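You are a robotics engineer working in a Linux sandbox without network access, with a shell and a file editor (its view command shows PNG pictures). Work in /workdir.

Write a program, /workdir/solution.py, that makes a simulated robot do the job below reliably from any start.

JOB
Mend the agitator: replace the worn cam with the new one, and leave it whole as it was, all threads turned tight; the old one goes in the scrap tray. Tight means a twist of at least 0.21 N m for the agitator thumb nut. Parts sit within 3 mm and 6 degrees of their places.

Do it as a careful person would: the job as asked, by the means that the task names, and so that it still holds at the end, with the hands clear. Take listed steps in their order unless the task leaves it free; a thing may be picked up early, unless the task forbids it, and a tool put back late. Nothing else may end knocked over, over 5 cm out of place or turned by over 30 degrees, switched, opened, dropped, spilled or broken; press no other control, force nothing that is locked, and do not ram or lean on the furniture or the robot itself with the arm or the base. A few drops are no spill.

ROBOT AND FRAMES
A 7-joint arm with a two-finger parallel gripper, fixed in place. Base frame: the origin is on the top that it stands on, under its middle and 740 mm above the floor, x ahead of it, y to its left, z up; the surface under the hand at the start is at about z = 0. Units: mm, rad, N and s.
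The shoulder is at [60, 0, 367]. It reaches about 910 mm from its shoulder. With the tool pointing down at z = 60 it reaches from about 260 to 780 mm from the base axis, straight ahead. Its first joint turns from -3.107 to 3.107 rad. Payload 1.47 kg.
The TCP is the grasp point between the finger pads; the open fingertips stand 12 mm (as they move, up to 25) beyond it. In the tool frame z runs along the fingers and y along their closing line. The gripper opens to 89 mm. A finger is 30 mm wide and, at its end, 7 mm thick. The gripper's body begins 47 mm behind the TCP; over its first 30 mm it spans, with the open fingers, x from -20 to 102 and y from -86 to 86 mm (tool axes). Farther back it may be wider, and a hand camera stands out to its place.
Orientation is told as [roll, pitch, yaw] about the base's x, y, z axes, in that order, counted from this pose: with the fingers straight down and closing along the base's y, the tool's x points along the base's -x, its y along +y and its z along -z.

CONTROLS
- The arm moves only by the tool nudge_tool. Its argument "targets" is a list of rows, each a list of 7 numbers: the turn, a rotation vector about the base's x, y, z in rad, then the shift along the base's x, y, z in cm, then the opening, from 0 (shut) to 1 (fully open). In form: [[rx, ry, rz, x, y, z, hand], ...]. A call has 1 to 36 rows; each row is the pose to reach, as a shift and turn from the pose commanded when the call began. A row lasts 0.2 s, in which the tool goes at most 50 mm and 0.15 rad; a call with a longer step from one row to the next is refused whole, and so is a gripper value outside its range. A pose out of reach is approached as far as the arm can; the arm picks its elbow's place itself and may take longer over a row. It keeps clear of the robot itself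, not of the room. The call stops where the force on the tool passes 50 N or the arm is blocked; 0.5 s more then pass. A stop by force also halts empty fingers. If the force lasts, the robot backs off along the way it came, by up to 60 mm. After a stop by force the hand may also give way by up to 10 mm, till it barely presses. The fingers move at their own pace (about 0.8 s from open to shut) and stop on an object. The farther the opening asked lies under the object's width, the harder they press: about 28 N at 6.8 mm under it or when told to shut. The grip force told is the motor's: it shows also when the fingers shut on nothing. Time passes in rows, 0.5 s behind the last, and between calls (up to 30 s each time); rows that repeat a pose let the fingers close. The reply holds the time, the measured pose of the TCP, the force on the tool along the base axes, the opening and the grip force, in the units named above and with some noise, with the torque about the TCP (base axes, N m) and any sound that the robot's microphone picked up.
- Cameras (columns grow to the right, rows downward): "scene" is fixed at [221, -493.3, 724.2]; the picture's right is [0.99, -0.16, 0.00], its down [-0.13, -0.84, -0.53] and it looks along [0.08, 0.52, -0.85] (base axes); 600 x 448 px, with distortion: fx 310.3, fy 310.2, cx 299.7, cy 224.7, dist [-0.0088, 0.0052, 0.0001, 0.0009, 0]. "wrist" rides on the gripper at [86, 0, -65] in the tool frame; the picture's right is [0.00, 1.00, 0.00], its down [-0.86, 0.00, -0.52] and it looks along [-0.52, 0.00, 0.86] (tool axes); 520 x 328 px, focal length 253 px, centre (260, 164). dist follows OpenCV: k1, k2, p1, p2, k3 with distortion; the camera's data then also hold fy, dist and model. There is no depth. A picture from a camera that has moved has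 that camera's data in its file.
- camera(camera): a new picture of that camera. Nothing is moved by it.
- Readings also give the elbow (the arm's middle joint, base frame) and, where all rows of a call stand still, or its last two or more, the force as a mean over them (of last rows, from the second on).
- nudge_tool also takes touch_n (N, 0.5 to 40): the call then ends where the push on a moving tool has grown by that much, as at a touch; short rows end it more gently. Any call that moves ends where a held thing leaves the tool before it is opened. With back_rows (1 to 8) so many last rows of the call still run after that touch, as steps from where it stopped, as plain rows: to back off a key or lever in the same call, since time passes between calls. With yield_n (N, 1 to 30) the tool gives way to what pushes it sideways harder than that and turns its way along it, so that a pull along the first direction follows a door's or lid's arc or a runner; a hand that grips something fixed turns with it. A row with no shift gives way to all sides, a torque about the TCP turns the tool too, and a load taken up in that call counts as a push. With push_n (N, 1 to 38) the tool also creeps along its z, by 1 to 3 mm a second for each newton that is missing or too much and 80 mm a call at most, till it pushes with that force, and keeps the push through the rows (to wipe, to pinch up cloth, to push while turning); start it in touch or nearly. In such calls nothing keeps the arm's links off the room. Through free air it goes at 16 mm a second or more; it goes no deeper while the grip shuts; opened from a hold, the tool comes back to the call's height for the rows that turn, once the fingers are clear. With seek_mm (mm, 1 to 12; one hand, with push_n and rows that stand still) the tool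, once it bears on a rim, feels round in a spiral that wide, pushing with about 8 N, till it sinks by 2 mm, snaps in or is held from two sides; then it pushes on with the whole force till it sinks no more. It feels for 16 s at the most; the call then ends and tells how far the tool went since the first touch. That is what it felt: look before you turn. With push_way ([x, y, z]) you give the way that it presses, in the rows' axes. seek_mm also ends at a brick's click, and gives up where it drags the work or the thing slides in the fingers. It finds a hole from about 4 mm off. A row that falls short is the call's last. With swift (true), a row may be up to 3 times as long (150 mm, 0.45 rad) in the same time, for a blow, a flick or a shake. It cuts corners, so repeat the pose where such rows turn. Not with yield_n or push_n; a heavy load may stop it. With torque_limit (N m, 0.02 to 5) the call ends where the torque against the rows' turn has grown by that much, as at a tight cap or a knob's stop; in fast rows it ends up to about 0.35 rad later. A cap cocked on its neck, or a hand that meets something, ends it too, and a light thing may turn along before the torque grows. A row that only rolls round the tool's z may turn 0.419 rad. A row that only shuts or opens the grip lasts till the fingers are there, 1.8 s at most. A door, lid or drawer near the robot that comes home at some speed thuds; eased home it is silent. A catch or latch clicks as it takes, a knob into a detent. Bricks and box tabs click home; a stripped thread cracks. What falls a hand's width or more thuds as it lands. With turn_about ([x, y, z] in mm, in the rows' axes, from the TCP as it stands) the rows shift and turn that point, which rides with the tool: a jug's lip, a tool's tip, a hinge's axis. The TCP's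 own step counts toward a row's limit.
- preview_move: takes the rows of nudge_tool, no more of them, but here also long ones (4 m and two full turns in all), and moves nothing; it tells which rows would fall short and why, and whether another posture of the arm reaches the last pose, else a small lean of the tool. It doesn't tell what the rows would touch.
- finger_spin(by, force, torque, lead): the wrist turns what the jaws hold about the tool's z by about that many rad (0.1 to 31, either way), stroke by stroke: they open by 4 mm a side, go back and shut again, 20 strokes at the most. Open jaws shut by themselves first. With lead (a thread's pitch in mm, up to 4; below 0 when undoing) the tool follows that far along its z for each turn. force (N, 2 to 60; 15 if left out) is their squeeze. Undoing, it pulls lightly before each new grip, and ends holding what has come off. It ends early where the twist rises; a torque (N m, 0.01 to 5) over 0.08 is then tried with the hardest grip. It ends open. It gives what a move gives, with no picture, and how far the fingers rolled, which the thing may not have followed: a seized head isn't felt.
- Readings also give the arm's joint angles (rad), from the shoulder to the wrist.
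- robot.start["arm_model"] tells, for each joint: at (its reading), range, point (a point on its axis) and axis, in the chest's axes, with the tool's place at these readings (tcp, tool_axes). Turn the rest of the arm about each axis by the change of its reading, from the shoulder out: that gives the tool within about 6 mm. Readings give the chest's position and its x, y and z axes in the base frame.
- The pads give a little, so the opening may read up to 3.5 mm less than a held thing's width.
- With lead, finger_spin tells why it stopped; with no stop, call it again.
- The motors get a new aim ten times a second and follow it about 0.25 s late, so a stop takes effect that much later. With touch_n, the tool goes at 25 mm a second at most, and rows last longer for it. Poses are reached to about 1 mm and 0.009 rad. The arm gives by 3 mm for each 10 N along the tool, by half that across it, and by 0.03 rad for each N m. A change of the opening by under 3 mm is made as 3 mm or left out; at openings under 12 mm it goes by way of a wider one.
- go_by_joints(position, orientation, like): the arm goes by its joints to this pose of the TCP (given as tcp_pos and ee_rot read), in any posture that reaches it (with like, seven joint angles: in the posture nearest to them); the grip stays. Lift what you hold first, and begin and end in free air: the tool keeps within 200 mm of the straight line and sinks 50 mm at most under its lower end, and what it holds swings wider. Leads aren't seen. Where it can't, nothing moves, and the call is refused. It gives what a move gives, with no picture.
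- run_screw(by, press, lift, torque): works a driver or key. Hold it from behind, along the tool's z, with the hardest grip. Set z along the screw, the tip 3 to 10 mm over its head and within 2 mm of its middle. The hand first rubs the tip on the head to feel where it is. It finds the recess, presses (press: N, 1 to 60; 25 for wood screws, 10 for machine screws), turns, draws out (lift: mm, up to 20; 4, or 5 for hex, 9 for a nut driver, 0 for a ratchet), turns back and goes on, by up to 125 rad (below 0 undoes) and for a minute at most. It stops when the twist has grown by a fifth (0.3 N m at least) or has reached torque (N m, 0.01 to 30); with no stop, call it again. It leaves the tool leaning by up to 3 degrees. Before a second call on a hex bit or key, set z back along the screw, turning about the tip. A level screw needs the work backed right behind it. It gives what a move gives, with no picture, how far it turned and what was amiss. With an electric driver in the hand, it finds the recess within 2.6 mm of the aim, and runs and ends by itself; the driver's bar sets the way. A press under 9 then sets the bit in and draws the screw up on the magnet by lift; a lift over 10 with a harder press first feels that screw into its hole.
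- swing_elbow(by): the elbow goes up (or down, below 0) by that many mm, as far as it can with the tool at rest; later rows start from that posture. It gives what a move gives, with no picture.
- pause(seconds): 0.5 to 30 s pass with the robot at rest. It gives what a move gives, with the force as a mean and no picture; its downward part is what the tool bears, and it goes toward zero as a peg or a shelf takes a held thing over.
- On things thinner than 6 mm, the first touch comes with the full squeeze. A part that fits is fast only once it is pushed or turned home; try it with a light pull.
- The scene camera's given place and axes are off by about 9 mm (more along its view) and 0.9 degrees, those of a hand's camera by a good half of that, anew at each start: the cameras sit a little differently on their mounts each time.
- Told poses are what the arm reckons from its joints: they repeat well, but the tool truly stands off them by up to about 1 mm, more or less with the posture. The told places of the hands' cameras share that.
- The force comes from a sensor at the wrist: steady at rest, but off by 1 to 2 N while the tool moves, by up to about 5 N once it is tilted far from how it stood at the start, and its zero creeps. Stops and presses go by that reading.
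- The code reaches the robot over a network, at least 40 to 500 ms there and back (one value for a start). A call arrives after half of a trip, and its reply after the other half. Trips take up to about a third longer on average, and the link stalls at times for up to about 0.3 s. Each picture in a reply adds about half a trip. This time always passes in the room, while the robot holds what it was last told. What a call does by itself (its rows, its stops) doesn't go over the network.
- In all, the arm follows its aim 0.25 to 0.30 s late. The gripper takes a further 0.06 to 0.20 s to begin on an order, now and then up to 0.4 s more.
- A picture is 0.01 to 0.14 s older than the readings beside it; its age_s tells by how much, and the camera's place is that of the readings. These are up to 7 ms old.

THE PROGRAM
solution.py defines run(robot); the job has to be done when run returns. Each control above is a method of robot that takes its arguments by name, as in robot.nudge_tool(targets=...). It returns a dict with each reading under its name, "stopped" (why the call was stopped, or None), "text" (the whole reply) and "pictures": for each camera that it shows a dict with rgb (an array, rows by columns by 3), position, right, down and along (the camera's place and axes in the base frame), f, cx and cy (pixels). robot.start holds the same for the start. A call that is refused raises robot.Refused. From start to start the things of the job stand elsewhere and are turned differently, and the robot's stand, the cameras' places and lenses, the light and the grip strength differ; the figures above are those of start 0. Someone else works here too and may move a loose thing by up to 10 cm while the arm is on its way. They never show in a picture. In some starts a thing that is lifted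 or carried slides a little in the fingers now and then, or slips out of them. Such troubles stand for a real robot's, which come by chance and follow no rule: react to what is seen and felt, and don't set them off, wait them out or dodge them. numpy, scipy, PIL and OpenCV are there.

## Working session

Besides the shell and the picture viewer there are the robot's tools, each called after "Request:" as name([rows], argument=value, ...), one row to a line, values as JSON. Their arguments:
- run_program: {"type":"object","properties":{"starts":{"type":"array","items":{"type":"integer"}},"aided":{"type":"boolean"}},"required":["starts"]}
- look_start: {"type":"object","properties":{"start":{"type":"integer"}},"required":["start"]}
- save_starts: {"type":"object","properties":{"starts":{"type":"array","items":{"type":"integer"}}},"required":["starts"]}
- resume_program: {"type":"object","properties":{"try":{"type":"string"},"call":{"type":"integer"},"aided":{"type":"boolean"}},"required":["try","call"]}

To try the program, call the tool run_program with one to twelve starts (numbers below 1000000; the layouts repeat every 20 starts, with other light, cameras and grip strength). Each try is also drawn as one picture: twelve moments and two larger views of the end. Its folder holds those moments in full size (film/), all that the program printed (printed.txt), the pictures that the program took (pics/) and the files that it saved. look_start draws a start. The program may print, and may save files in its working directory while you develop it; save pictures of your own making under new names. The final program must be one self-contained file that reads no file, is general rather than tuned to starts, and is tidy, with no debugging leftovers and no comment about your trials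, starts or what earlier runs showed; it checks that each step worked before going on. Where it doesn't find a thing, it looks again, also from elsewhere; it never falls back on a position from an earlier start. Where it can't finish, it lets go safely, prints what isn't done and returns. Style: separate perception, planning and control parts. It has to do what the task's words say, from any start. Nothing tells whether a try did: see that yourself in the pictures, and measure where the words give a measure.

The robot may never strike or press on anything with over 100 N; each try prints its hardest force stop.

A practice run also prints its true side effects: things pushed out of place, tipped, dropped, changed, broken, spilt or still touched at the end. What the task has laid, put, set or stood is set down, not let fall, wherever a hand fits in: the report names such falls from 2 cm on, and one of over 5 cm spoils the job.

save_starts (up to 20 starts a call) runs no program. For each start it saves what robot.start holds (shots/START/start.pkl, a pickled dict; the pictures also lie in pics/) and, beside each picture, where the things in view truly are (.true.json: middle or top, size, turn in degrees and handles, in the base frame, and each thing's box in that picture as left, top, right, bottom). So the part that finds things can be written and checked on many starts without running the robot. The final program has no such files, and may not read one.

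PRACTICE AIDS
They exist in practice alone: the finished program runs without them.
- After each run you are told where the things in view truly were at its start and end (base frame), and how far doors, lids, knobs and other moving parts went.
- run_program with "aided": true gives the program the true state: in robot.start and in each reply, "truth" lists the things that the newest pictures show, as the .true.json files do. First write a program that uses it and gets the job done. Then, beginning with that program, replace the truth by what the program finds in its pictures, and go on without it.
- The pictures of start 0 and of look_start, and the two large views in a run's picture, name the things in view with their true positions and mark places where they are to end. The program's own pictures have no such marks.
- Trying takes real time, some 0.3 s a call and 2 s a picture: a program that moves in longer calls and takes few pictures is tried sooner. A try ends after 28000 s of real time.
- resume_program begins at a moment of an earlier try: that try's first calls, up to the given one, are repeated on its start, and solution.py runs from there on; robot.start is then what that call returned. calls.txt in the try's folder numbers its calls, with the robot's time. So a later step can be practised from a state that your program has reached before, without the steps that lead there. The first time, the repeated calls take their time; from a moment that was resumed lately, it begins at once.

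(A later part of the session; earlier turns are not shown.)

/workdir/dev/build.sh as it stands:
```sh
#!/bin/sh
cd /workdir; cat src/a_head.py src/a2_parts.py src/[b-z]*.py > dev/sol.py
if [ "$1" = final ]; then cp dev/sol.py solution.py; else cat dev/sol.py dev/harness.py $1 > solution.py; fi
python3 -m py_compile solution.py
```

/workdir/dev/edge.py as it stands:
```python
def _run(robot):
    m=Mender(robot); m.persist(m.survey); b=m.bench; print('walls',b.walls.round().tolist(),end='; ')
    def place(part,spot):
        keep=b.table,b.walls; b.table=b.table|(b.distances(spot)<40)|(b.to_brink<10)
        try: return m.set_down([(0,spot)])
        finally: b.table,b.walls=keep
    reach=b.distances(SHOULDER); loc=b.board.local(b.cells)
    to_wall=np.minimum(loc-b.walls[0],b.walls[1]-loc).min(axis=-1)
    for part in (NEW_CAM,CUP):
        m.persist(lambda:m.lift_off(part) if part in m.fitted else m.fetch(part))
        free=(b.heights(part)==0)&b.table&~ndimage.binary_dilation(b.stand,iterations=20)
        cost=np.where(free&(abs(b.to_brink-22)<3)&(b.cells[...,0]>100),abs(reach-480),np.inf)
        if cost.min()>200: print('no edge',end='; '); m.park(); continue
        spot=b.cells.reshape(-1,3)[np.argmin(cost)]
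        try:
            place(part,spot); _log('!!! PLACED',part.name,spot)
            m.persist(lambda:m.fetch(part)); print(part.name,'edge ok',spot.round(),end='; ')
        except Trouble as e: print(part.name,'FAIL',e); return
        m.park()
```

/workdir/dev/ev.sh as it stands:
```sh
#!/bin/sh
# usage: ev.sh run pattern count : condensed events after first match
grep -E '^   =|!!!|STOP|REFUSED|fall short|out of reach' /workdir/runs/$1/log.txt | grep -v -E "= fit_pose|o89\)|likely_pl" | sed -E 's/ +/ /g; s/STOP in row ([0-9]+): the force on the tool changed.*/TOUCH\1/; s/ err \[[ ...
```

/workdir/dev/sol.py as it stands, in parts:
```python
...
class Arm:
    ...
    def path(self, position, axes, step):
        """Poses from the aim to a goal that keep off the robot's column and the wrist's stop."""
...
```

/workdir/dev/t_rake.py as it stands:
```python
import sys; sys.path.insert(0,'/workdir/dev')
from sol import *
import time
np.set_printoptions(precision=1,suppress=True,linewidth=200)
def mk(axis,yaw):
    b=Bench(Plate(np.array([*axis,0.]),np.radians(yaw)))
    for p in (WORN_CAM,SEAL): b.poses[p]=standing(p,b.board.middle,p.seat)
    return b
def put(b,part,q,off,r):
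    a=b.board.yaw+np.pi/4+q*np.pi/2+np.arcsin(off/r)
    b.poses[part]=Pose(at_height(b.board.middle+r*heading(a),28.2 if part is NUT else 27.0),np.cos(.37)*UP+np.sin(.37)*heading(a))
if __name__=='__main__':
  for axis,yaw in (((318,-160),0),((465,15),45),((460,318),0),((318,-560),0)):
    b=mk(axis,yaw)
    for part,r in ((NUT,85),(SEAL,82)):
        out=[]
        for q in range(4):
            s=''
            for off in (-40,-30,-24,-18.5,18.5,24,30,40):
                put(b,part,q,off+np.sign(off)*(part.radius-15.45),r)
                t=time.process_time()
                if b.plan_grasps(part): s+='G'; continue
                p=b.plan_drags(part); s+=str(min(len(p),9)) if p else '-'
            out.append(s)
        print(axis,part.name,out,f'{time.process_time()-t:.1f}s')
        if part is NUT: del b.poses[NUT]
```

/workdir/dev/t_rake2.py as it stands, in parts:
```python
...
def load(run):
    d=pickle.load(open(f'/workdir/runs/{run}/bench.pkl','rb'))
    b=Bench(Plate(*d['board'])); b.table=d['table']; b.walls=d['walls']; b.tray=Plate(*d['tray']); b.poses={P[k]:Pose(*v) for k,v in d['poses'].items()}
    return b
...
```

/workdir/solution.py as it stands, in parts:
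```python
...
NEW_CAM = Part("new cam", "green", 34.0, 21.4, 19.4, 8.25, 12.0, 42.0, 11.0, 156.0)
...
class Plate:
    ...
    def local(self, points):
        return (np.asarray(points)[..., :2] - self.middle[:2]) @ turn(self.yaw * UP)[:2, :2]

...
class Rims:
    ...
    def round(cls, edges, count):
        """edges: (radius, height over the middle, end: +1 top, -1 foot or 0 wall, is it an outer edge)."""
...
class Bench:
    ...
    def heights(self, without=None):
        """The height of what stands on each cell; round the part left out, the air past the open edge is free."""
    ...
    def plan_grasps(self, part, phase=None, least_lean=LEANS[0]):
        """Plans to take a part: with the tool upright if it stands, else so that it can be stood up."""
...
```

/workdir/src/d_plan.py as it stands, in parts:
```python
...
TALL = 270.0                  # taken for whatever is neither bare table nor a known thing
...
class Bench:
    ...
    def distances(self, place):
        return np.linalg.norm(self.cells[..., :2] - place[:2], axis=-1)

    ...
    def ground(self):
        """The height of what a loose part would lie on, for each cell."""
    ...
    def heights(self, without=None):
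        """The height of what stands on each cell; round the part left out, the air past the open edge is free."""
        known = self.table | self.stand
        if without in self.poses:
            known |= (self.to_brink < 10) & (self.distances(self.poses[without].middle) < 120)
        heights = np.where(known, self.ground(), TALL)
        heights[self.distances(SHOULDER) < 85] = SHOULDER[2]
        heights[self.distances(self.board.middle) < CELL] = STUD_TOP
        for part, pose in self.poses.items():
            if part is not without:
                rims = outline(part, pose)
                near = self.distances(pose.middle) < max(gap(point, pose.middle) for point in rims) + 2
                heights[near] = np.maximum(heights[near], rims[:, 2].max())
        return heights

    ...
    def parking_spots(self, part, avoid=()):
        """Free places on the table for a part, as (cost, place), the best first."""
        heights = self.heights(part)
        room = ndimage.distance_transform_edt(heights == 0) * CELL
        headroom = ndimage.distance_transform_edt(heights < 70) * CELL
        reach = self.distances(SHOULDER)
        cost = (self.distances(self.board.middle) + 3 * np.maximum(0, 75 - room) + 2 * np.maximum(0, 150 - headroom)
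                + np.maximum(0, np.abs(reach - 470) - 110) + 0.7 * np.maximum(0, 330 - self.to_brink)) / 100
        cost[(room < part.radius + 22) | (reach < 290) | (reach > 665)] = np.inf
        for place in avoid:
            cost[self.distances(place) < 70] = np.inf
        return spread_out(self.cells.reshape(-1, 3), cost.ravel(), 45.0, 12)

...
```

```bash
cd /workdir && dev/ev.sh 043_start189 PLACED 14; echo; dev/ev.sh 043_start197 "PLACED soft" 14; echo;  dev/ev.sh 043_start185 "PLACED soft" 14; cat runs/043_start189/printed.txt | head -3 | cut -c1-300; cat runs/043_start197/printed.txt | head -1| cut -c1-300; cat runs/043_start185/printed.txt | head -1| cut -c1-300
```

```text
!!! PLACED new cam [ 520.49 -131.59 0. ]
 = find_standing new cam [ 520.49 -129.29 17. ] ax[0. 0. 1.] | TRUE [521.0, -131.0, 17.0] y-83.0 t0 sc0.96
!!! TROUBLE NoWay the arm finds no way to take the new cam fetch>pick_up>approach
!!! TROUBLE NoWay the arm finds no way to get at the new cam fetch>pick_up>drag_out>approach
 = find_standing new cam [ 520.49 -129.29 17. ] ax[0. 0. 1.] | TRUE [521.0, -131.0, 17.0] y-83.0 t0 sc0.96
!!! TROUBLE NoWay the arm finds no way to take the new cam fetch>pick_up>approach
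!!! TROUBLE NoWay the arm finds no way to get at the new cam fetch>pick_up>drag_out>approach
 = find_standing new cam [ 520.81 -128.97 17. ] ax[0. 0. 1.] | TRUE [521.0, -131.0, 17.0] y-83.0 t0 sc0.95
!!! TROUBLE NoWay the arm finds no way to take the new cam fetch>pick_up>approach
!!! TROUBLE NoWay the arm finds no way to get at the new cam fetch>pick_up>drag_out>approach
 = find_standing new cam [ 520.18 -129.29 17. ] ax[0. 0. 1.] | TRUE [521.0, -131.0, 17.0] y-83.0 t0 sc0.95
!!! TROUBLE NoWay the arm finds no way to take the new cam fetch>pick_up>approach
!!! TROUBLE NoWay the arm finds no way to get at the new cam fetch>pick_up>drag_out>approach
 = find_standing new cam [ 520.8 -129.61 17. ] ax[0. 0. 1.] | TRUE [521.0, -131.0, 17.0] y-83.0 t0 sc0.94
!!! TROUBLE NoWay the arm finds no way to take the new cam fetch>pick_up>approach

!!! PLACED softener cup [ 480.04 -232.08 0. ]
 = find_standing softener cup [ 479.37 -230.79 38. ] ax[0. 0. 1.] | TRUE [481.0, -232.0, 38.0] y-45.0 t0 sc0.88
!!! TROUBLE NoWay the arm finds no way to take the softener cup fetch>pick_up>approach
 = approach Plan(c1.4 [ 479.37 -218.83 97.92] yaw3.14 lean-0.00 o0) 
#190 t359.4 fetch>pick_up>drag_out>lower p[479.2, -218.8, 74.0] y-3.136 F[-0.3, -0.1, -0.1] Mz0.03 w0.0/22.4 q3 -0.223 TOUCH10
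 = find_anyhow softener cup (0.817, [ 479.73 -210.6 37.66] ax[ 0.01 -0.01 1. ]) | TRUE [480.0, -211.0, 38.0] y-45.0 t0 
!!! TROUBLE NoWay the arm finds no way to reach into the softener cup fetch>pick_up>locate>check_cup_way_up>feel_cup_floor>approach
 = find_standing softener cup [ 480.19 -211.05 37.66] ax[0. 0. 1.] | TRUE [480.0, -211.0, 38.0] y-45.0 t0 sc0.98
!!! TROUBLE NoWay the arm finds no way to reach into the softener cup fetch>pick_up>locate>check_cup_way_up>feel_cup_floor>approach
 = find_standing softener cup [ 479.73 -211.05 37.66] ax[0. 0. 1.] | TRUE [480.0, -211.0, 38.0] y-45.0 t0 sc0.98
!!! TROUBLE NoWay the arm finds no way to reach into the softener cup fetch>pick_up>locate>check_cup_way_up>feel_cup_floor>approach
 = find_standing softener cup [ 480.19 -211.05 37.66] ax[0. 0. 1.] | TRUE [480.0, -211.0, 38.0] y-45.0 t0 sc0.98
!!! TROUBLE NoWay the arm finds no way to reach into the softener cup fetch>pick_up>locate>check_cup_way_up>feel_cup_floor>approach
 = find_standing softener cup [ 480.19 -211.05 37.66] ax[0. 0. 1.] | TRUE [480.0, -211.0, 38.0] y-45.0 t0 sc0.98
!!! TROUBLE NoWay the arm finds no way to reach into the softener cup fetch>pick_up>locate>check_cup_way_up>feel_cup_floor>approach

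!!! PLACED softener cup [530.5 -81.99 0. ]
 = find_standing softener cup [531.1 -81.72 38. ] ax[0. 0. 1.] | TRUE [531.0, -82.0, 38.0] y-49.0 t0 sc0.97
!!! TROUBLE NoWay the arm finds no way to take the softener cup fetch>pick_up>approach
 = approach Plan(c1.7 [534.26 -71.21 103.27] yaw2.62 lean0.59 o0) 
#156 t259.9 fetch>pick_up>drag_out>lower p[534.4, -71.8, 83.3] y2.847 F[-0.5, -0.4, 0.3] Mz0.08 w0.0/18.7 q3 0.045 TOUCH7
 = find_anyhow softener cup (0.781, [530.48 -79.13 37.5 ] ax[-0. 0. 1.]) | TRUE [530.0, -79.0, 38.0] y-46.0 t0 
!!! TROUBLE NoWay the arm finds no way to reach into the softener cup fetch>pick_up>locate>check_cup_way_up>feel_cup_floor>approach
 = find_standing softener cup [530.26 -78.91 37.5 ] ax[0. 0. 1.] | TRUE [530.0, -79.0, 38.0] y-46.0 t0 sc0.97
!!! TROUBLE NoWay the arm finds no way to reach into the softener cup fetch>pick_up>locate>check_cup_way_up>feel_cup_floor>approach
 = find_standing softener cup [530.05 -78.7 37.5 ] ax[0. 0. 1.] | TRUE [530.0, -79.0, 38.0] y-46.0 t0 sc0.97
!!! TROUBLE NoWay the arm finds no way to reach into the softener cup fetch>pick_up>locate>check_cup_way_up>feel_cup_floor>approach
 = find_standing softener cup [530.41 -78.33 37.5 ] ax[0. 0. 1.] | TRUE [530.0, -79.0, 38.0] y-46.0 t0 sc0.97
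!!! TROUBLE NoWay the arm finds no way to reach into the softener cup fetch>pick_up>locate>check_cup_way_up>feel_cup_floor>approach
 = find_standing softener cup [530.05 -78.33 37.5 ] ax[0. 0. 1.] | TRUE [530.0, -79.0, 38.0] y-46.0 t0 sc0.97
!!! TROUBLE NoWay the arm finds no way to reach into the softener cup fetch>pick_up>locate>check_cup_way_up>feel_cup_floor>approach
walls [[-700.0, -inf], [700.0, 455.0]]; new cam FAIL the arm finds no way to get at the new cam
walls [[-695.0, -inf], [695.0, 455.0]]; new cam edge ok [ 480. -232.    0.]; softener cup FAIL the arm finds no way to reach into the softener cup
walls [[-705.0, -inf], [700.0, 455.0]]; new cam edge ok [530. -82.   0.]; softener cup FAIL the arm finds no way to reach into the softener cup
```

```bash
cd /workdir && python3 -c "
import cv2,numpy as np
ims=[cv2.resize(cv2.imread(f'runs/043_start{s}/map.png'),None,fx=1.6,fy=1.6,interpolation=0) for s in (189,197,185)]
cv2.imwrite('pics/maps043.png',np.hstack(ims))"
```

```text
(no output)
```

View /workdir/pics/maps043.png

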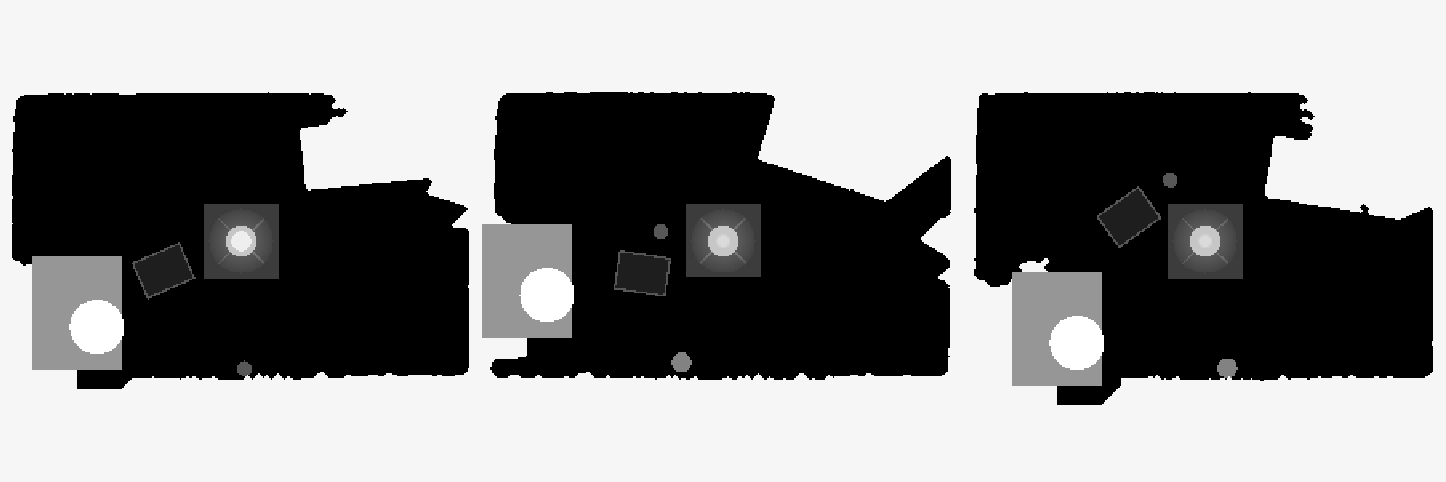

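```bash
cd /workdir && sed -i 's/known |= (self.to_brink < 10) \& (self.distances/known |= (self.to_brink < 40) \& (self.distances/' src/d_plan.py && sed -i 's/b.to_brink<10/b.to_brink<40/' dev/edge.py && grep -n "to_brink <" src/d_plan.py && dev/build.sh dev/edge.py
```

```text
196:            known |= (self.to_brink < 40) & (self.distances(self.poses[without].middle) < 120)
```

Request:
run_program(starts=[189,197,185], aided=true)

```text
start 189: the program ran to its end; ended at 209 s after 130 calls; force stops 0; side effects: none; picture: runs/044_start189/film.png
truly, at the start (base frame, mm): agitator base middle [510.0, 268.0, 86.0], turned 0.0 degrees; agitator auger middle [510.0, 268.0, 131.0], turned 0.0 degrees; new cam middle [795.0, 69.0, 17.0], turned -61.0 degrees; softener cup middle [510.0, 268.0, 214.0], turned 0.0 degrees; scrap top [266.0, 173.0, 4.0], turned 23.0 degrees; scrap tray middle [266.0, 173.0, 15.0], turned 23.0 degrees
truly, at the end (base frame, mm): agitator base middle [510.0, 268.0, 86.0], turned 0.0 degrees; agitator auger middle [510.0, 268.0, 131.0], turned 0.0 degrees; new cam middle [521.0, -132.0, 17.0], turned -82.0 degrees; softener cup middle [510.0, 268.0, 214.0], turned 0.0 degrees; scrap top [266.0, 173.0, 4.0], turned 23.0 degrees; scrap tray middle [266.0, 173.0, 15.0], turned 23.0 degrees
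walls [[-700.0, -inf], [700.0, 455.0]]; new cam FAIL the arm finds no way to get at the new cam

start 197: the program ran to its end; ended at 460 s after 241 calls; force stops 0; side effects: none; picture: runs/044_start197/film.png
truly, at the start (base frame, mm): agitator base middle [610.0, 168.0, 86.0], turned 0.0 degrees; agitator auger middle [610.0, 168.0, 131.0], turned 0.0 degrees; new cam middle [739.0, -50.0, 17.0], turned -166.0 degrees; softener cup middle [610.0, 168.0, 214.0], turned 0.0 degrees; scrap top [362.0, 62.0, 4.0], turned -9.0 degrees
truly, at the end (base frame, mm): agitator base middle [610.0, 168.0, 86.0], turned 0.0 degrees; agitator auger middle [609.0, 168.0, 131.0], turned 0.0 degrees; agitator seal middle [610.0, 168.0, 195.0], turned 0.0 degrees; agitator thumb nut middle [610.0, 168.0, 206.0], turned 0.0 degrees; softener cup middle [480.0, -232.0, 38.0], turned -46.0 degrees; worn cam middle [610.0, 168.0, 173.0], turned 0.0 degrees; scrap tray middle [362.0, 62.0, 15.0], turned -9.0 degrees
walls [[-695.0, -inf], [695.0, 455.0]]; new cam edge ok [ 480. -232.    0.]; softener cup FAIL the arm finds no way to get at the softener cup

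start 185: the program ran to its end; ended at 433 s after 245 calls; force stops 0; side effects: none; picture: runs/044_start185/film.png
truly, at the start (base frame, mm): agitator base middle [460.0, 318.0, 86.0], turned 0.0 degrees; agitator auger middle [460.0, 318.0, 131.0], turned 0.0 degrees; new cam middle [711.0, 167.0, 17.0], turned -67.0 degrees; softener cup middle [460.0, 318.0, 214.0], turned 0.0 degrees; scrap top [222.0, 393.0, 4.0], turned 35.0 degrees
truly, at the end (base frame, mm): agitator base middle [460.0, 318.0, 86.0], turned 0.0 degrees; new cam middle [351.0, 508.0, 17.0], turned -57.0 degrees; softener cup middle [534.0, -80.0, 38.0], turned -41.0 degrees; scrap top [222.0, 393.0, 4.0], turned 35.0 degrees
walls [[-700.0, -inf], [700.0, 455.0]]; new cam edge ok [535. -82.   0.]; softener cup FAIL the arm finds no way to reach into the softener cup
```

```bash
cd /workdir/dev && grep -n "to_brink" ../solution.py | cut -c1-150; cat > t_edge.py <<'E'
from t_rake2 import *
b=load('044_start189')
b.to_brink=b.board.local(b.cells)[...,1]+422
print(b.poses.keys(), b.poses[NEW_CAM].middle)
ps=b.plan_grasps(NEW_CAM); print(len(ps),[round(p.cost,1) for p in ps[:5]])
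h=b.heights(NEW_CAM); cv2.imwrite('../pics/edge.png',cv2.resize(np.clip(h**.5*15,0,255).astype(np.uint8).T[::-1],None,fx=2,fy=2,interpolation=0))
E
python3 t_edge.py; grep -A12 -m1 "PLACED new" ../runs/044_start189/log.txt | cut -c1-220
```

```text
803:        self.to_brink = np.full(x.shape, np.inf)   # how far each cell lies inside the table's open edge
819:        self.to_brink = (self.walls[brink] - self.board.local(self.cells)[..., across]) * np.sign(self.walls[brink])
854:            known |= (self.to_brink < 40) & (self.distances(self.poses[without].middle) < 120)
929:                + np.maximum(0, np.abs(reach - 470) - 110) + 0.7 * np.maximum(0, 330 - self.to_brink)) / 100
1956:        keep=b.table,b.walls; b.table=b.table|(b.distances(spot)<40)|(b.to_brink<40)
1964:        cost=np.where(free&(abs(b.to_brink-22)<3)&(b.cells[...,0]>100),abs(reach-480),np.inf)
dict_keys([Part(name='worn cam', colour='ochre', height=34.0, radius=21.4, foot_radius=19.4, hole=8.25, band=12.0, width=42.0, depth=10.5, seat=156.0), Part(name='seal', colour='black', height=9.0, radius=18.2, foot_radius=18.2, hole=4.1, band=9.0, width=35.5, depth=5.4, seat=190.0), Part(name='thumb nut', colour='steel', height=14.0, radius=15.45, foot_radius=15.45, hole=3.95, band=14.0, width=30.5, depth=10.3, seat=199.0), Part(name='softener cup', colour='blue', height=76.0, radius=29.0, foot_radius=29.0, hole=25.8, band=76.0, width=58.0, depth=33.0, seat=176.0), Part(name='new cam', colour='green', height=34.0, radius=21.4, foot_radius=19.4, hole=8.25, band=12.0, width=42.0, depth=11.0, seat=156.0)]) [ 520.7 -129.5   17. ]
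130 [np.float64(-0.1), np.float64(0.3), np.float64(0.5), np.float64(1.5), np.float64(1.5)]
!!! PLACED new cam [ 520.47 -131.58    0.  ]
#90 PREVIEW fetch>pick_up>locate>look_at>approach>can_reach every row is in reach
#91 t125.1 fetch>pick_up>locate>look_at>approach>travel>fly>move p[520.6, -131.5, 315.0] y2.866 F[-0.4, 0.1, 0.4] Mz-0.01 w88.8/0.0 q3 -0.241 q7 -0.017 
#92 t127.7 fetch>pick_up>locate>look_at>approach>travel>fly>move p[466.4, -62.4, 315.1] y2.232 F[-0.5, -0.4, -0.6] Mz0.05 w88.8/0.1 q3 0.138 q7 1.431 
#93 t129.7 fetch>pick_up>locate>look_at>approach>travel>move p[466.5, -61.1, 98.4] y2.234 F[-0.2, -0.5, -0.5] Mz0.04 w88.8/0.0 q3 0.22 q7 2.501 
   = approach  Plan(c2.4 [466.18 -61.5   98.69] yaw2.24 lean0.60 o89)   0.3s 
#94 t130.5 fetch>pick_up>locate>look_at>look>bob p[466.5, -61.1, 98.3] y2.234 F[-0.4, -0.3, -0.3] Mz0.04 w88.8/0.0 q3 0.22 q7 2.501 
#95 PIC 17 fetch>pick_up>locate>look_at>look
   = find_standing new cam [ 520.85 -130.02   17.  ] ax[0. 0. 1.] | TRUE [521.0, -132.0, 17.0] y-82.0 t0 err [-0.15  1.98  0.  ] 0.6s sc0.95
!!! TROUBLE NoWay the arm finds no way to take the new cam fetch>pick_up>approach
!!! TROUBLE NoWay the arm finds no way to get at the new cam fetch>pick_up>drag_out>approach
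#96 t141.7 clear_hand>wait p[466.5, -61.1, 98.4] y2.234 F[-0.4, -0.5, -0.4] Mz0.05 w88.8/0.1 q3 0.22 q7 2.501 
#97 t142.8 clear_hand>jaws>bob p[466.5, -61.1, 98.4] y2.234 F[-0.4, -0.4, -0.3] Mz0.04 w88.8/0.1 q3 0.22 q7 2.501 
```

```bash
cd /workdir && python3 - <<'E'
import sys; sys.path.insert(0,'dev')
s=open('src/d_plan.py').read()
old=s[s.index('        """The height of what stands on each cell; round'):s.index('        heights = np.where(known, self.ground(), TALL)')]
new='''        """The height of what stands on each cell. Near a part, the air past the table's open edge counts as free."""
        known = self.table | self.stand
        for pose in self.poses.values():
            known |= (self.to_brink < 40) & (self.distances(pose.middle) < 120)
'''
open('src/d_plan.py','w').write(s.replace(old,new))
E
sed -n 190,206p src/d_plan.py; dev/build.sh dev/edge.py
```

```text
        return heights

    def heights(self, without=None):
        """The height of what stands on each cell. Near a part, the air past the table's open edge counts as free."""
        known = self.table | self.stand
        for pose in self.poses.values():
            known |= (self.to_brink < 40) & (self.distances(pose.middle) < 120)
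        heights = np.where(known, self.ground(), TALL)
        heights[self.distances(SHOULDER) < 85] = SHOULDER[2]
        heights[self.distances(self.board.middle) < CELL] = STUD_TOP
        for part, pose in self.poses.items():
            if part is not without:
                rims = outline(part, pose)
                near = self.distances(pose.middle) < max(gap(point, pose.middle) for point in rims) + 2
                heights[near] = np.maximum(heights[near], rims[:, 2].max())
        return heights
```

Request:
run_program(starts=[189,197,185], aided=true)

```text
start 189: the program ran to its end; ended at 237 s after 165 calls; force stops 0; side effects: none; picture: runs/045_start189/film.png
truly, at the start (base frame, mm): agitator base middle [510.0, 268.0, 86.0], turned 0.0 degrees; agitator auger middle [510.0, 268.0, 131.0], turned 0.0 degrees; new cam middle [795.0, 69.0, 17.0], turned -61.0 degrees; softener cup middle [510.0, 268.0, 214.0], turned 0.0 degrees; scrap top [266.0, 173.0, 4.0], turned 23.0 degrees; scrap tray middle [266.0, 173.0, 15.0], turned 23.0 degrees
truly, at the end (base frame, mm): agitator base middle [510.0, 268.0, 86.0], turned 0.0 degrees; agitator auger middle [509.0, 268.0, 131.0], turned 0.0 degrees; new cam middle [321.0, 333.0, 17.0], turned -124.0 degrees; agitator seal middle [510.0, 268.0, 195.0], turned 0.0 degrees; agitator thumb nut middle [510.0, 268.0, 206.0], turned 0.0 degrees; softener cup middle [416.0, 458.0, 38.0], turned -87.0 degrees; worn cam middle [510.0, 268.0, 173.0], turned 0.0 degrees; scrap top [266.0, 173.0, 4.0], turned 23.0 degrees; scrap tray middle [266.0, 173.0, 15.0], turned 23.0 degrees
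walls [[-700.0, -inf], [695.0, 455.0]]; new cam edge ok [ 520. -132.    0.]; softener cup edge ok [ 520. -132.    0.];

start 197: the program ran to its end; ended at 326 s after 186 calls; force stops 0; side effects: none; picture: runs/045_start197/film.png
truly, at the start (base frame, mm): agitator base middle [610.0, 168.0, 86.0], turned 0.0 degrees; agitator auger middle [610.0, 168.0, 131.0], turned 0.0 degrees; new cam middle [739.0, -50.0, 17.0], turned -166.0 degrees; softener cup middle [610.0, 168.0, 214.0], turned 0.0 degrees; scrap top [362.0, 62.0, 4.0], turned -9.0 degrees
truly, at the end (base frame, mm): agitator base middle [610.0, 168.0, 86.0], turned 0.0 degrees; agitator auger middle [609.0, 168.0, 131.0], turned 0.0 degrees; new cam middle [415.0, 193.0, 17.0], turned 110.0 degrees; agitator seal middle [610.0, 168.0, 195.0], turned 0.0 degrees; agitator thumb nut middle [610.0, 168.0, 206.0], turned 0.0 degrees; softener cup middle [512.0, 362.0, 38.0], turned -11.0 degrees; worn cam middle [610.0, 168.0, 173.0], turned 0.0 degrees; scrap top [362.0, 62.0, 4.0], turned -9.0 degrees; scrap tray middle [362.0, 62.0, 15.0], turned -9.0 degrees; leaflet middle [944.0, 447.0, 133.0], turned -18.0 degrees
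walls [[-700.0, -inf], [695.0, 455.0]]; new cam edge ok [ 480. -232.    0.]; softener cup edge ok [ 480. -232.    0.];

start 185: the program ran to its end; ended at 216 s after 134 calls; force stops 0; side effects: none; picture: runs/045_start185/film.png
truly, at the start (base frame, mm): agitator base middle [460.0, 318.0, 86.0], turned 0.0 degrees; agitator auger middle [460.0, 318.0, 131.0], turned 0.0 degrees; new cam middle [711.0, 167.0, 17.0], turned -67.0 degrees; softener cup middle [460.0, 318.0, 214.0], turned 0.0 degrees; scrap top [222.0, 393.0, 4.0], turned 35.0 degrees
truly, at the end (base frame, mm): agitator base middle [460.0, 318.0, 86.0], turned 0.0 degrees; agitator auger middle [460.0, 317.0, 131.0], turned 0.0 degrees; agitator seal middle [460.0, 318.0, 195.0], turned 0.0 degrees; agitator thumb nut middle [460.0, 318.0, 206.0], turned 0.0 degrees; softener cup middle [275.0, 268.0, 38.0], turned -25.0 degrees; worn cam middle [460.0, 318.0, 173.0], turned 0.0 degrees; scrap top [222.0, 393.0, 4.0], turned 35.0 degrees; scrap tray middle [222.0, 393.0, 15.0], turned 35.0 degrees
walls [[-705.0, -inf], [700.0, 455.0]]; new cam edge ok [530. -82.   0.]; softener cup edge ok [530. -82.   0.];
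```

```bash
cd /workdir && sed -i 's/room = ndimage.distance_transform_edt(heights == 0) \* CELL/room = ndimage.distance_transform_edt(self.table \& (heights == 0)) * CELL/' src/d_plan.py && grep -n "room = " src/d_plan.py && dev/build.sh final && awk 'length>120' solution.py; python3 -m pyflakes solution.py 2>&1 | head; wc -l solution.py; cat src/a_head.py src/a2_parts.py src/e_arm.py
```

```text
267:        room = ndimage.distance_transform_edt(self.table & (heights == 0)) * CELL
268:        headroom = ndimage.distance_transform_edt(heights < 70) * CELL
python3.13: No module named pyflakes
1885 solution.py
"""Mend the agitator: swap its worn cam for the new one and put it together again.

Lengths are in mm, angles in rad, places in the robot's base frame unless said otherwise.
"""
from contextlib import suppress
from dataclasses import dataclass, field, replace
from functools import cache, cached_property
from itertools import product

import cv2
import numpy as np
from scipy import ndimage
from scipy.optimize import least_squares
from scipy.spatial.transform import Rotation

# ======================================================================================
# Geometry
# ======================================================================================

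UP = np.array([0.0, 0.0, 1.0])
TOOL_DOWN = np.diag([-1.0, 1.0, -1.0])
SHOULDER = np.array([60.0, 0.0, 367.0])
FULL_OPENING = 89.0


class Trouble(Exception):
    """A step did not work."""


class NoWay(Trouble):
    """The arm cannot get to where it is needed."""


def turn(vector):
    return Rotation.from_rotvec(vector).as_matrix()


def turn_vector(matrix):
    return Rotation.from_matrix(matrix).as_rotvec()


def unit(vectors):
    return vectors / np.maximum(np.linalg.norm(vectors, axis=-1, keepdims=True), 1e-12)


def turn_between(a, b):
    """The shortest turn that takes the unit vector a to b, or to each of an array of them."""
    normal = np.cross(a, b) + [1e-10, 0.0, 0.0]
    return turn(unit(normal) * np.arctan2(np.linalg.norm(normal, axis=-1), b @ a)[..., None])


def wrap(angle, period=2 * np.pi):
    return (angle + period / 2) % period - period / 2


def heading(angle):
    return np.array([np.cos(angle), np.sin(angle), 0.0])


def at_height(point, z):
    return np.array([point[0], point[1], z], float)


def gap(a, b):
    """The level distance between two points."""
    return float(np.hypot(a[0] - b[0], a[1] - b[1]))


def direction(vector):
    return np.arctan2(vector[1], vector[0])


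def bearing(point):
    """The direction of a point from the shoulder."""
    return direction(point - SHOULDER)


def spread_out(points, costs, distance, count):
    """Up to count of the cheapest points that lie a distance apart, as (cost, point)."""
    costs, chosen = np.array(costs, float), []
    while len(chosen) < count and np.isfinite(costs).any():
        best = np.argmin(costs)
        chosen.append((costs[best], points[best]))
        costs[np.linalg.norm((points - points[best])[:, :2], axis=1) < distance] = np.inf
    return chosen


def tool_axes(yaw, lean=0.0):
    """The tool pointing down, leaning about its closing line; above 0 the camera rises."""
    return turn(yaw * UP) @ turn([0.0, lean, 0.0]) @ TOOL_DOWN


def yaw_and_swing(axes):
    """Split tool axes into a yaw and the turn vector that then leans the tool."""
    swing = turn_between(UP, -axes[:, 2])
    return direction(-axes[:, 0] @ swing), turn_vector(swing)


def easy_yaw(point):
    """The yaw at which the wrist joint is in the middle of its range."""
    return bearing(point) + np.pi


def tip_reach(opening):
    """How far the fingertips stand beyond the TCP; the fingers swing on 55 mm links."""
    return np.sqrt(55.0 ** 2 - (opening / 2 - 9.0) ** 2) - 30.0


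# ======================================================================================
# The things of the job
# ======================================================================================

@dataclass(frozen=True)
class Part:
    """A round part of the agitator."""
    name: str
    colour: str
    height: float
    radius: float        # of its top
    foot_radius: float
    hole: float          # radius of its bore
    band: float          # how far down from the top its wall has its colour
    width: float         # what the jaws read on it
    depth: float         # how far the fingertips go down its side; they must keep off the part under it
    seat: float          # height of its foot on the agitator

    @property
    def flat(self):
        """Whether it is a disc that is the same on both faces."""
        return self.height < self.radius


CUP = Part("softener cup", "blue", 76.0, 29.0, 29.0, 25.8, 76.0, 58.0, 33.0, 176.0)
NUT = Part("thumb nut", "steel", 14.0, 15.45, 15.45, 3.95, 14.0, 30.5, 10.3, 199.0)
SEAL = Part("seal", "black", 9.0, 18.2, 18.2, 4.1, 9.0, 35.5, 5.4, 190.0)
WORN_CAM = Part("worn cam", "ochre", 34.0, 21.4, 19.4, 8.25, 12.0, 42.0, 10.5, 156.0)
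NEW_CAM = Part("new cam", "green", 34.0, 21.4, 19.4, 8.25, 12.0, 42.0, 11.0, 156.0)

BOARD_HALF, BOARD_TOP = 115.0, 16.0
SKIRT_RADIUS, SKIRT_EDGE = 100.0, 20.0
AUGER_RADIUS, AUGER_FOOT, AUGER_TOP = 48.0, 86.0, 176.0
STUD_TOP = 206.5
PITCH = 1.25
CUP_DEPTH = 30.0              # from its rim to its floor; from its foot it is deeper
KNURL = np.pi / 5             # the grip on a knurled rim repeats after this turn
TRAY_HALF, TRAY_FLOOR, TRAY_RIM = np.array([80.0, 60.0]), 4.0, 30.0


@dataclass
class Pose:
    """Where a part is: its middle, and its axis from foot to top."""
    middle: np.ndarray
    axis: np.ndarray = field(default_factory=UP.copy)

    @property
    def tilt(self):
        return float(np.arccos(np.clip(self.axis[2], -1, 1)))

    @property
    def upright(self):
        return self.tilt < 0.1

    def into(self, position, axes):
        return Pose((self.middle - position) @ axes, self.axis @ axes)

    def out_of(self, position, axes):
        return Pose(position + axes @ self.middle, axes @ self.axis)


def standing(part, place, floor):
    return Pose(at_height(place, floor + part.height / 2))


@dataclass
class Plate:
    """Where the agitator's board or the tray stands."""
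    middle: np.ndarray
    yaw: float

    def local(self, points):
        return (np.asarray(points)[..., :2] - self.middle[:2]) @ turn(self.yaw * UP)[:2, :2]

    def covers(self, points, half):
        return np.all(np.abs(self.local(points)) <= half, axis=-1)


def ring(radius, z=0.0, count=48):
    """Points on a level circle about the z axis."""
    angles = np.arange(count) * 2 * np.pi / count
    return np.column_stack([radius * np.cos(angles), radius * np.sin(angles), np.full(count, z)])


def outline(part, pose):
    """Points on the rims of a part's top and foot."""
    rims = np.vstack([ring(part.radius, part.height / 2, 24), ring(part.foot_radius, -part.height / 2, 24)])
    return pose.middle + rims @ turn_between(UP, pose.axis).T


def lowest(part, pose):
    return outline(part, pose)[:, 2].min()


def behind_auger(axis, eye, points, margin=0.0):
    """Which points the agitator's auger may hide from an eye over it."""
    rises = np.linspace(AUGER_FOOT + 15, AUGER_TOP - 15, 3) - points[..., 2:]
    slope = (eye - points)[..., None, :2] / (eye - points)[..., None, 2:]
    crossings = (points - axis)[..., None, :2] + rises[..., None] * slope
    return np.any((rises > 0) & (np.linalg.norm(crossings, axis=-1) < AUGER_RADIUS + margin), axis=-1)


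def box(xs, ys, zs, step):
    """Points that fill a box."""
    sides = [np.linspace(a, b, int(np.ceil(abs(b - a) / step)) + 1) for a, b in (xs, ys, zs)]
    return np.stack(np.meshgrid(*sides), -1).reshape(-1, 3)


def finger_boxes(opening):
    """The fingers and their knuckles, in the tool frame."""
    half = opening / 2
    return [shape for side in (-1, 1) for shape in (
        box((-15, 15), (side * half, side * (half + 11)), (-20, tip_reach(opening)), 8),
        box((-18, 18), (side * half, side * (half + 42)), (-75, -18), 12))]


# ======================================================================================
# Control: the arm
# ======================================================================================

SWING_RADIUS = 370.0          # with the tool this far out, the elbow swings clear of the robot's stand


class Arm:
    """Moves the tool, and keeps track of the pose that was last commanded (the aim)."""

    def __init__(self, robot):
        self.robot = robot
        self.reading = robot.start
        self.opening = FULL_OPENING
        self.load = None          # the width of the part that is being carried
        self.heard = ""
        self.aim_here()

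    @property
    def position(self):
        return np.array(self.reading["tcp_pos"], float)

    @property
    def axes(self):
        return Rotation.from_euler("xyz", self.reading["ee_rot"]).as_matrix() @ TOOL_DOWN

    @property
    def yaw(self):
        return yaw_and_swing(self.axes)[0]

    @property
    def roll(self):
        """How far the wrist is turned from its middle."""
        joint = self.reading["joint angles"][6]
        return wrap(yaw_and_swing(self.aim_axes)[0] - easy_yaw(self.aim) + joint) - joint

    @property
    def drift(self):
        """How far the elbow has drifted to one side."""
        return abs(self.reading["joint angles"][2])

    @property
    def width(self):
        return self.reading["grip_width"]

    @property
    def fell_short(self):
        return "out of reach" in self.reading["text"]

    def aim_here(self):
        self.aim, self.aim_axes = self.position, self.axes

    def take_reply(self, reply):
        self.reading = reply
        self.heard += f" {reply.get('heard', '')}".rstrip()
        if reply["stopped"] or self.fell_short:
            self.aim_here()
        if self.load is not None and self.width < self.load - 5.0:
            self.load = None
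            raise Trouble("a part slipped out of the fingers")

    def rows(self, steps):
        return [np.r_[spin, shift / 10, self.opening / FULL_OPENING].tolist() for spin, shift in steps]

    def steps_to(self, poses):
        return [(turn_vector(axes @ self.aim_axes.T), position - self.aim) for position, axes in poses]

    def send(self, steps, **options):
        """Run steps of (turn, shift) from the aim; tell whether the call was stopped."""
        reply = self.robot.nudge_tool(targets=self.rows(steps), **options)
        self.aim, self.aim_axes = self.aim + steps[-1][1], turn(steps[-1][0]) @ self.aim_axes
        self.take_reply(reply)
        return bool(reply["stopped"])

    def can_reach(self, poses):
        return "would fall short" not in self.robot.preview_move(targets=self.rows(self.steps_to(poses)))["text"]

    def path(self, position, axes, step):
        """Poses from the aim to a goal that keep off the robot's column and the wrist's stop."""
        (yaw0, swing0), (yaw1, swing1) = yaw_and_swing(self.aim_axes), yaw_and_swing(axes)
        arc = bearing(position) - bearing(self.aim)
        sweep = wrap(yaw1 - easy_yaw(position)) - self.roll + arc
        closest = min(gap(self.aim, SHOULDER), gap(position, SHOULDER))

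        def point(share):
            straight = self.aim + (position - self.aim) * share
            radius = min(closest + 150.0 * max(abs(arc) - 0.3, 0.0) * np.sin(np.pi * share), SWING_RADIUS)
            return straight + heading(bearing(straight)) * max(0.0, radius - gap(straight, SHOULDER))

        length = 20 * np.linalg.norm(np.diff([point(k / 20) for k in range(21)], axis=0), axis=1).max()
        count = int(np.ceil(max(length / step, (abs(sweep) + np.linalg.norm(swing1 - swing0)) / 0.13, 1)))
        return [(point(share), turn(swing0 + (swing1 - swing0) * share) @ tool_axes(yaw0 + sweep * share))
                for share in np.arange(1, count + 1) / count]

    def move(self, position, axes=None, step=40.0):
        """Go through free air to a pose, or as near to it as the arm can."""
        axes = self.aim_axes if axes is None else axes
        while True:
            poses = self.path(position, axes, step)
            if self.send(self.steps_to(poses[:22])):
                raise Trouble(f"the arm was stopped {self.reading['stopped']}")
            if len(poses) <= 22 or self.fell_short:
                break
        self.aim = self.aim + 0.5 * (self.position - self.aim)
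        self.aim_axes = turn(0.5 * turn_vector(self.axes @ self.aim_axes.T)) @ self.aim_axes

    def rise(self, height, step=20.0):
        self.move(self.aim + height * UP, step=step)

    def bob(self, height=0.0, still=0):
        """One small step up or down from the aim, with rows at rest after it."""
        return self.send([(np.zeros(3), height * UP)] * (1 + still))

    def settle(self, position, axes, tolerance):
        """Go to a pose and correct it by the readings."""
        self.move(position, axes, step=25.0)
        for gain in (0.8, 0.7, 0.6, 0.5, 0.5):
            error, twist = position - self.position, turn_vector(axes @ self.axes.T)
            if np.hypot(*error[:2]) < tolerance and abs(error[2]) < 1.0 and np.linalg.norm(twist) < 0.01:
                return
            self.send([(gain * twist, gain * error)])
        if np.linalg.norm(position - self.position) > 3.0:
            raise Trouble("the arm does not reach its aim")

    def lower(self, z, step=1.0, touch=3.0):
        """Go straight down to a height or to a touch; tell whether there was a touch."""
        for attempt in range(8):
            drop = min(self.position[2] - z, 36 * step)
            if drop < 0.8 or (attempt and self.fell_short):
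                break
            count = min(int(np.ceil(drop / step)), 36)
            if self.send([(np.zeros(3), -UP * drop * (k + 1) / count) for k in range(count)], touch_n=touch):
                return True
        return False

    def push(self, force, rows, stroke=(0.0, 0.0, 0.0), **options):
        """Press along the fingers with a force, at rest or through a stroke, and keep pressing."""
        shifts = np.linspace(np.zeros(3), stroke, rows + 1)[1:]
        self.send([(np.zeros(3), shift) for shift in shifts], push_n=force, **options)

    def relax(self):
        """Let the aim come up till the tool no longer presses."""
        for _ in range(4):
            if self.reading["force"][2] < 2.5:
                break
            self.bob(0.33 * self.reading["force"][2])
        self.aim_here()

    def screw(self, angle, about, step, **options):
        """Turn about an upright axis and follow a right-hand thread; tell whether it was stopped."""
        count = int(np.ceil(abs(angle) / step))
        lever = at_height(self.position - about, 0)
        angles = angle * np.arange(1, count + 1) / count
        steps = [(a * UP, turn(a * UP) @ lever - lever + UP * PITCH * a / (2 * np.pi)) for a in angles]
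        return self.send(steps, **options)

    def jaws(self, opening):
        """Drive the fingers to an opening; give the width at which they stand."""
        self.load = None
        self.opening = np.clip(opening, 0.0, FULL_OPENING)
        self.bob(still=1)
        return self.width

    def wait(self, seconds):
        self.take_reply(self.robot.pause(seconds=seconds))

    def straighten(self):
        """Bring the elbow back into the upright plane through the tool, if the robot finds a way."""
        joints = self.reading["joint angles"]
        like = [float(bearing(self.position)), joints[1], 0.0, joints[3], 0.0, joints[5], float(-self.roll)]
        try:
            self.take_reply(self.robot.go_by_joints(position=self.reading["tcp_pos"],
                                                    orientation=self.reading["ee_rot"], like=like))
        except self.robot.Refused:
            return
        self.aim_here()
```

```bash
cd /workdir && cp solution.py keep/solution_046.py && rm -rf keep/src_046 && cp -r src keep/src_046
```

```text
(no output)
```

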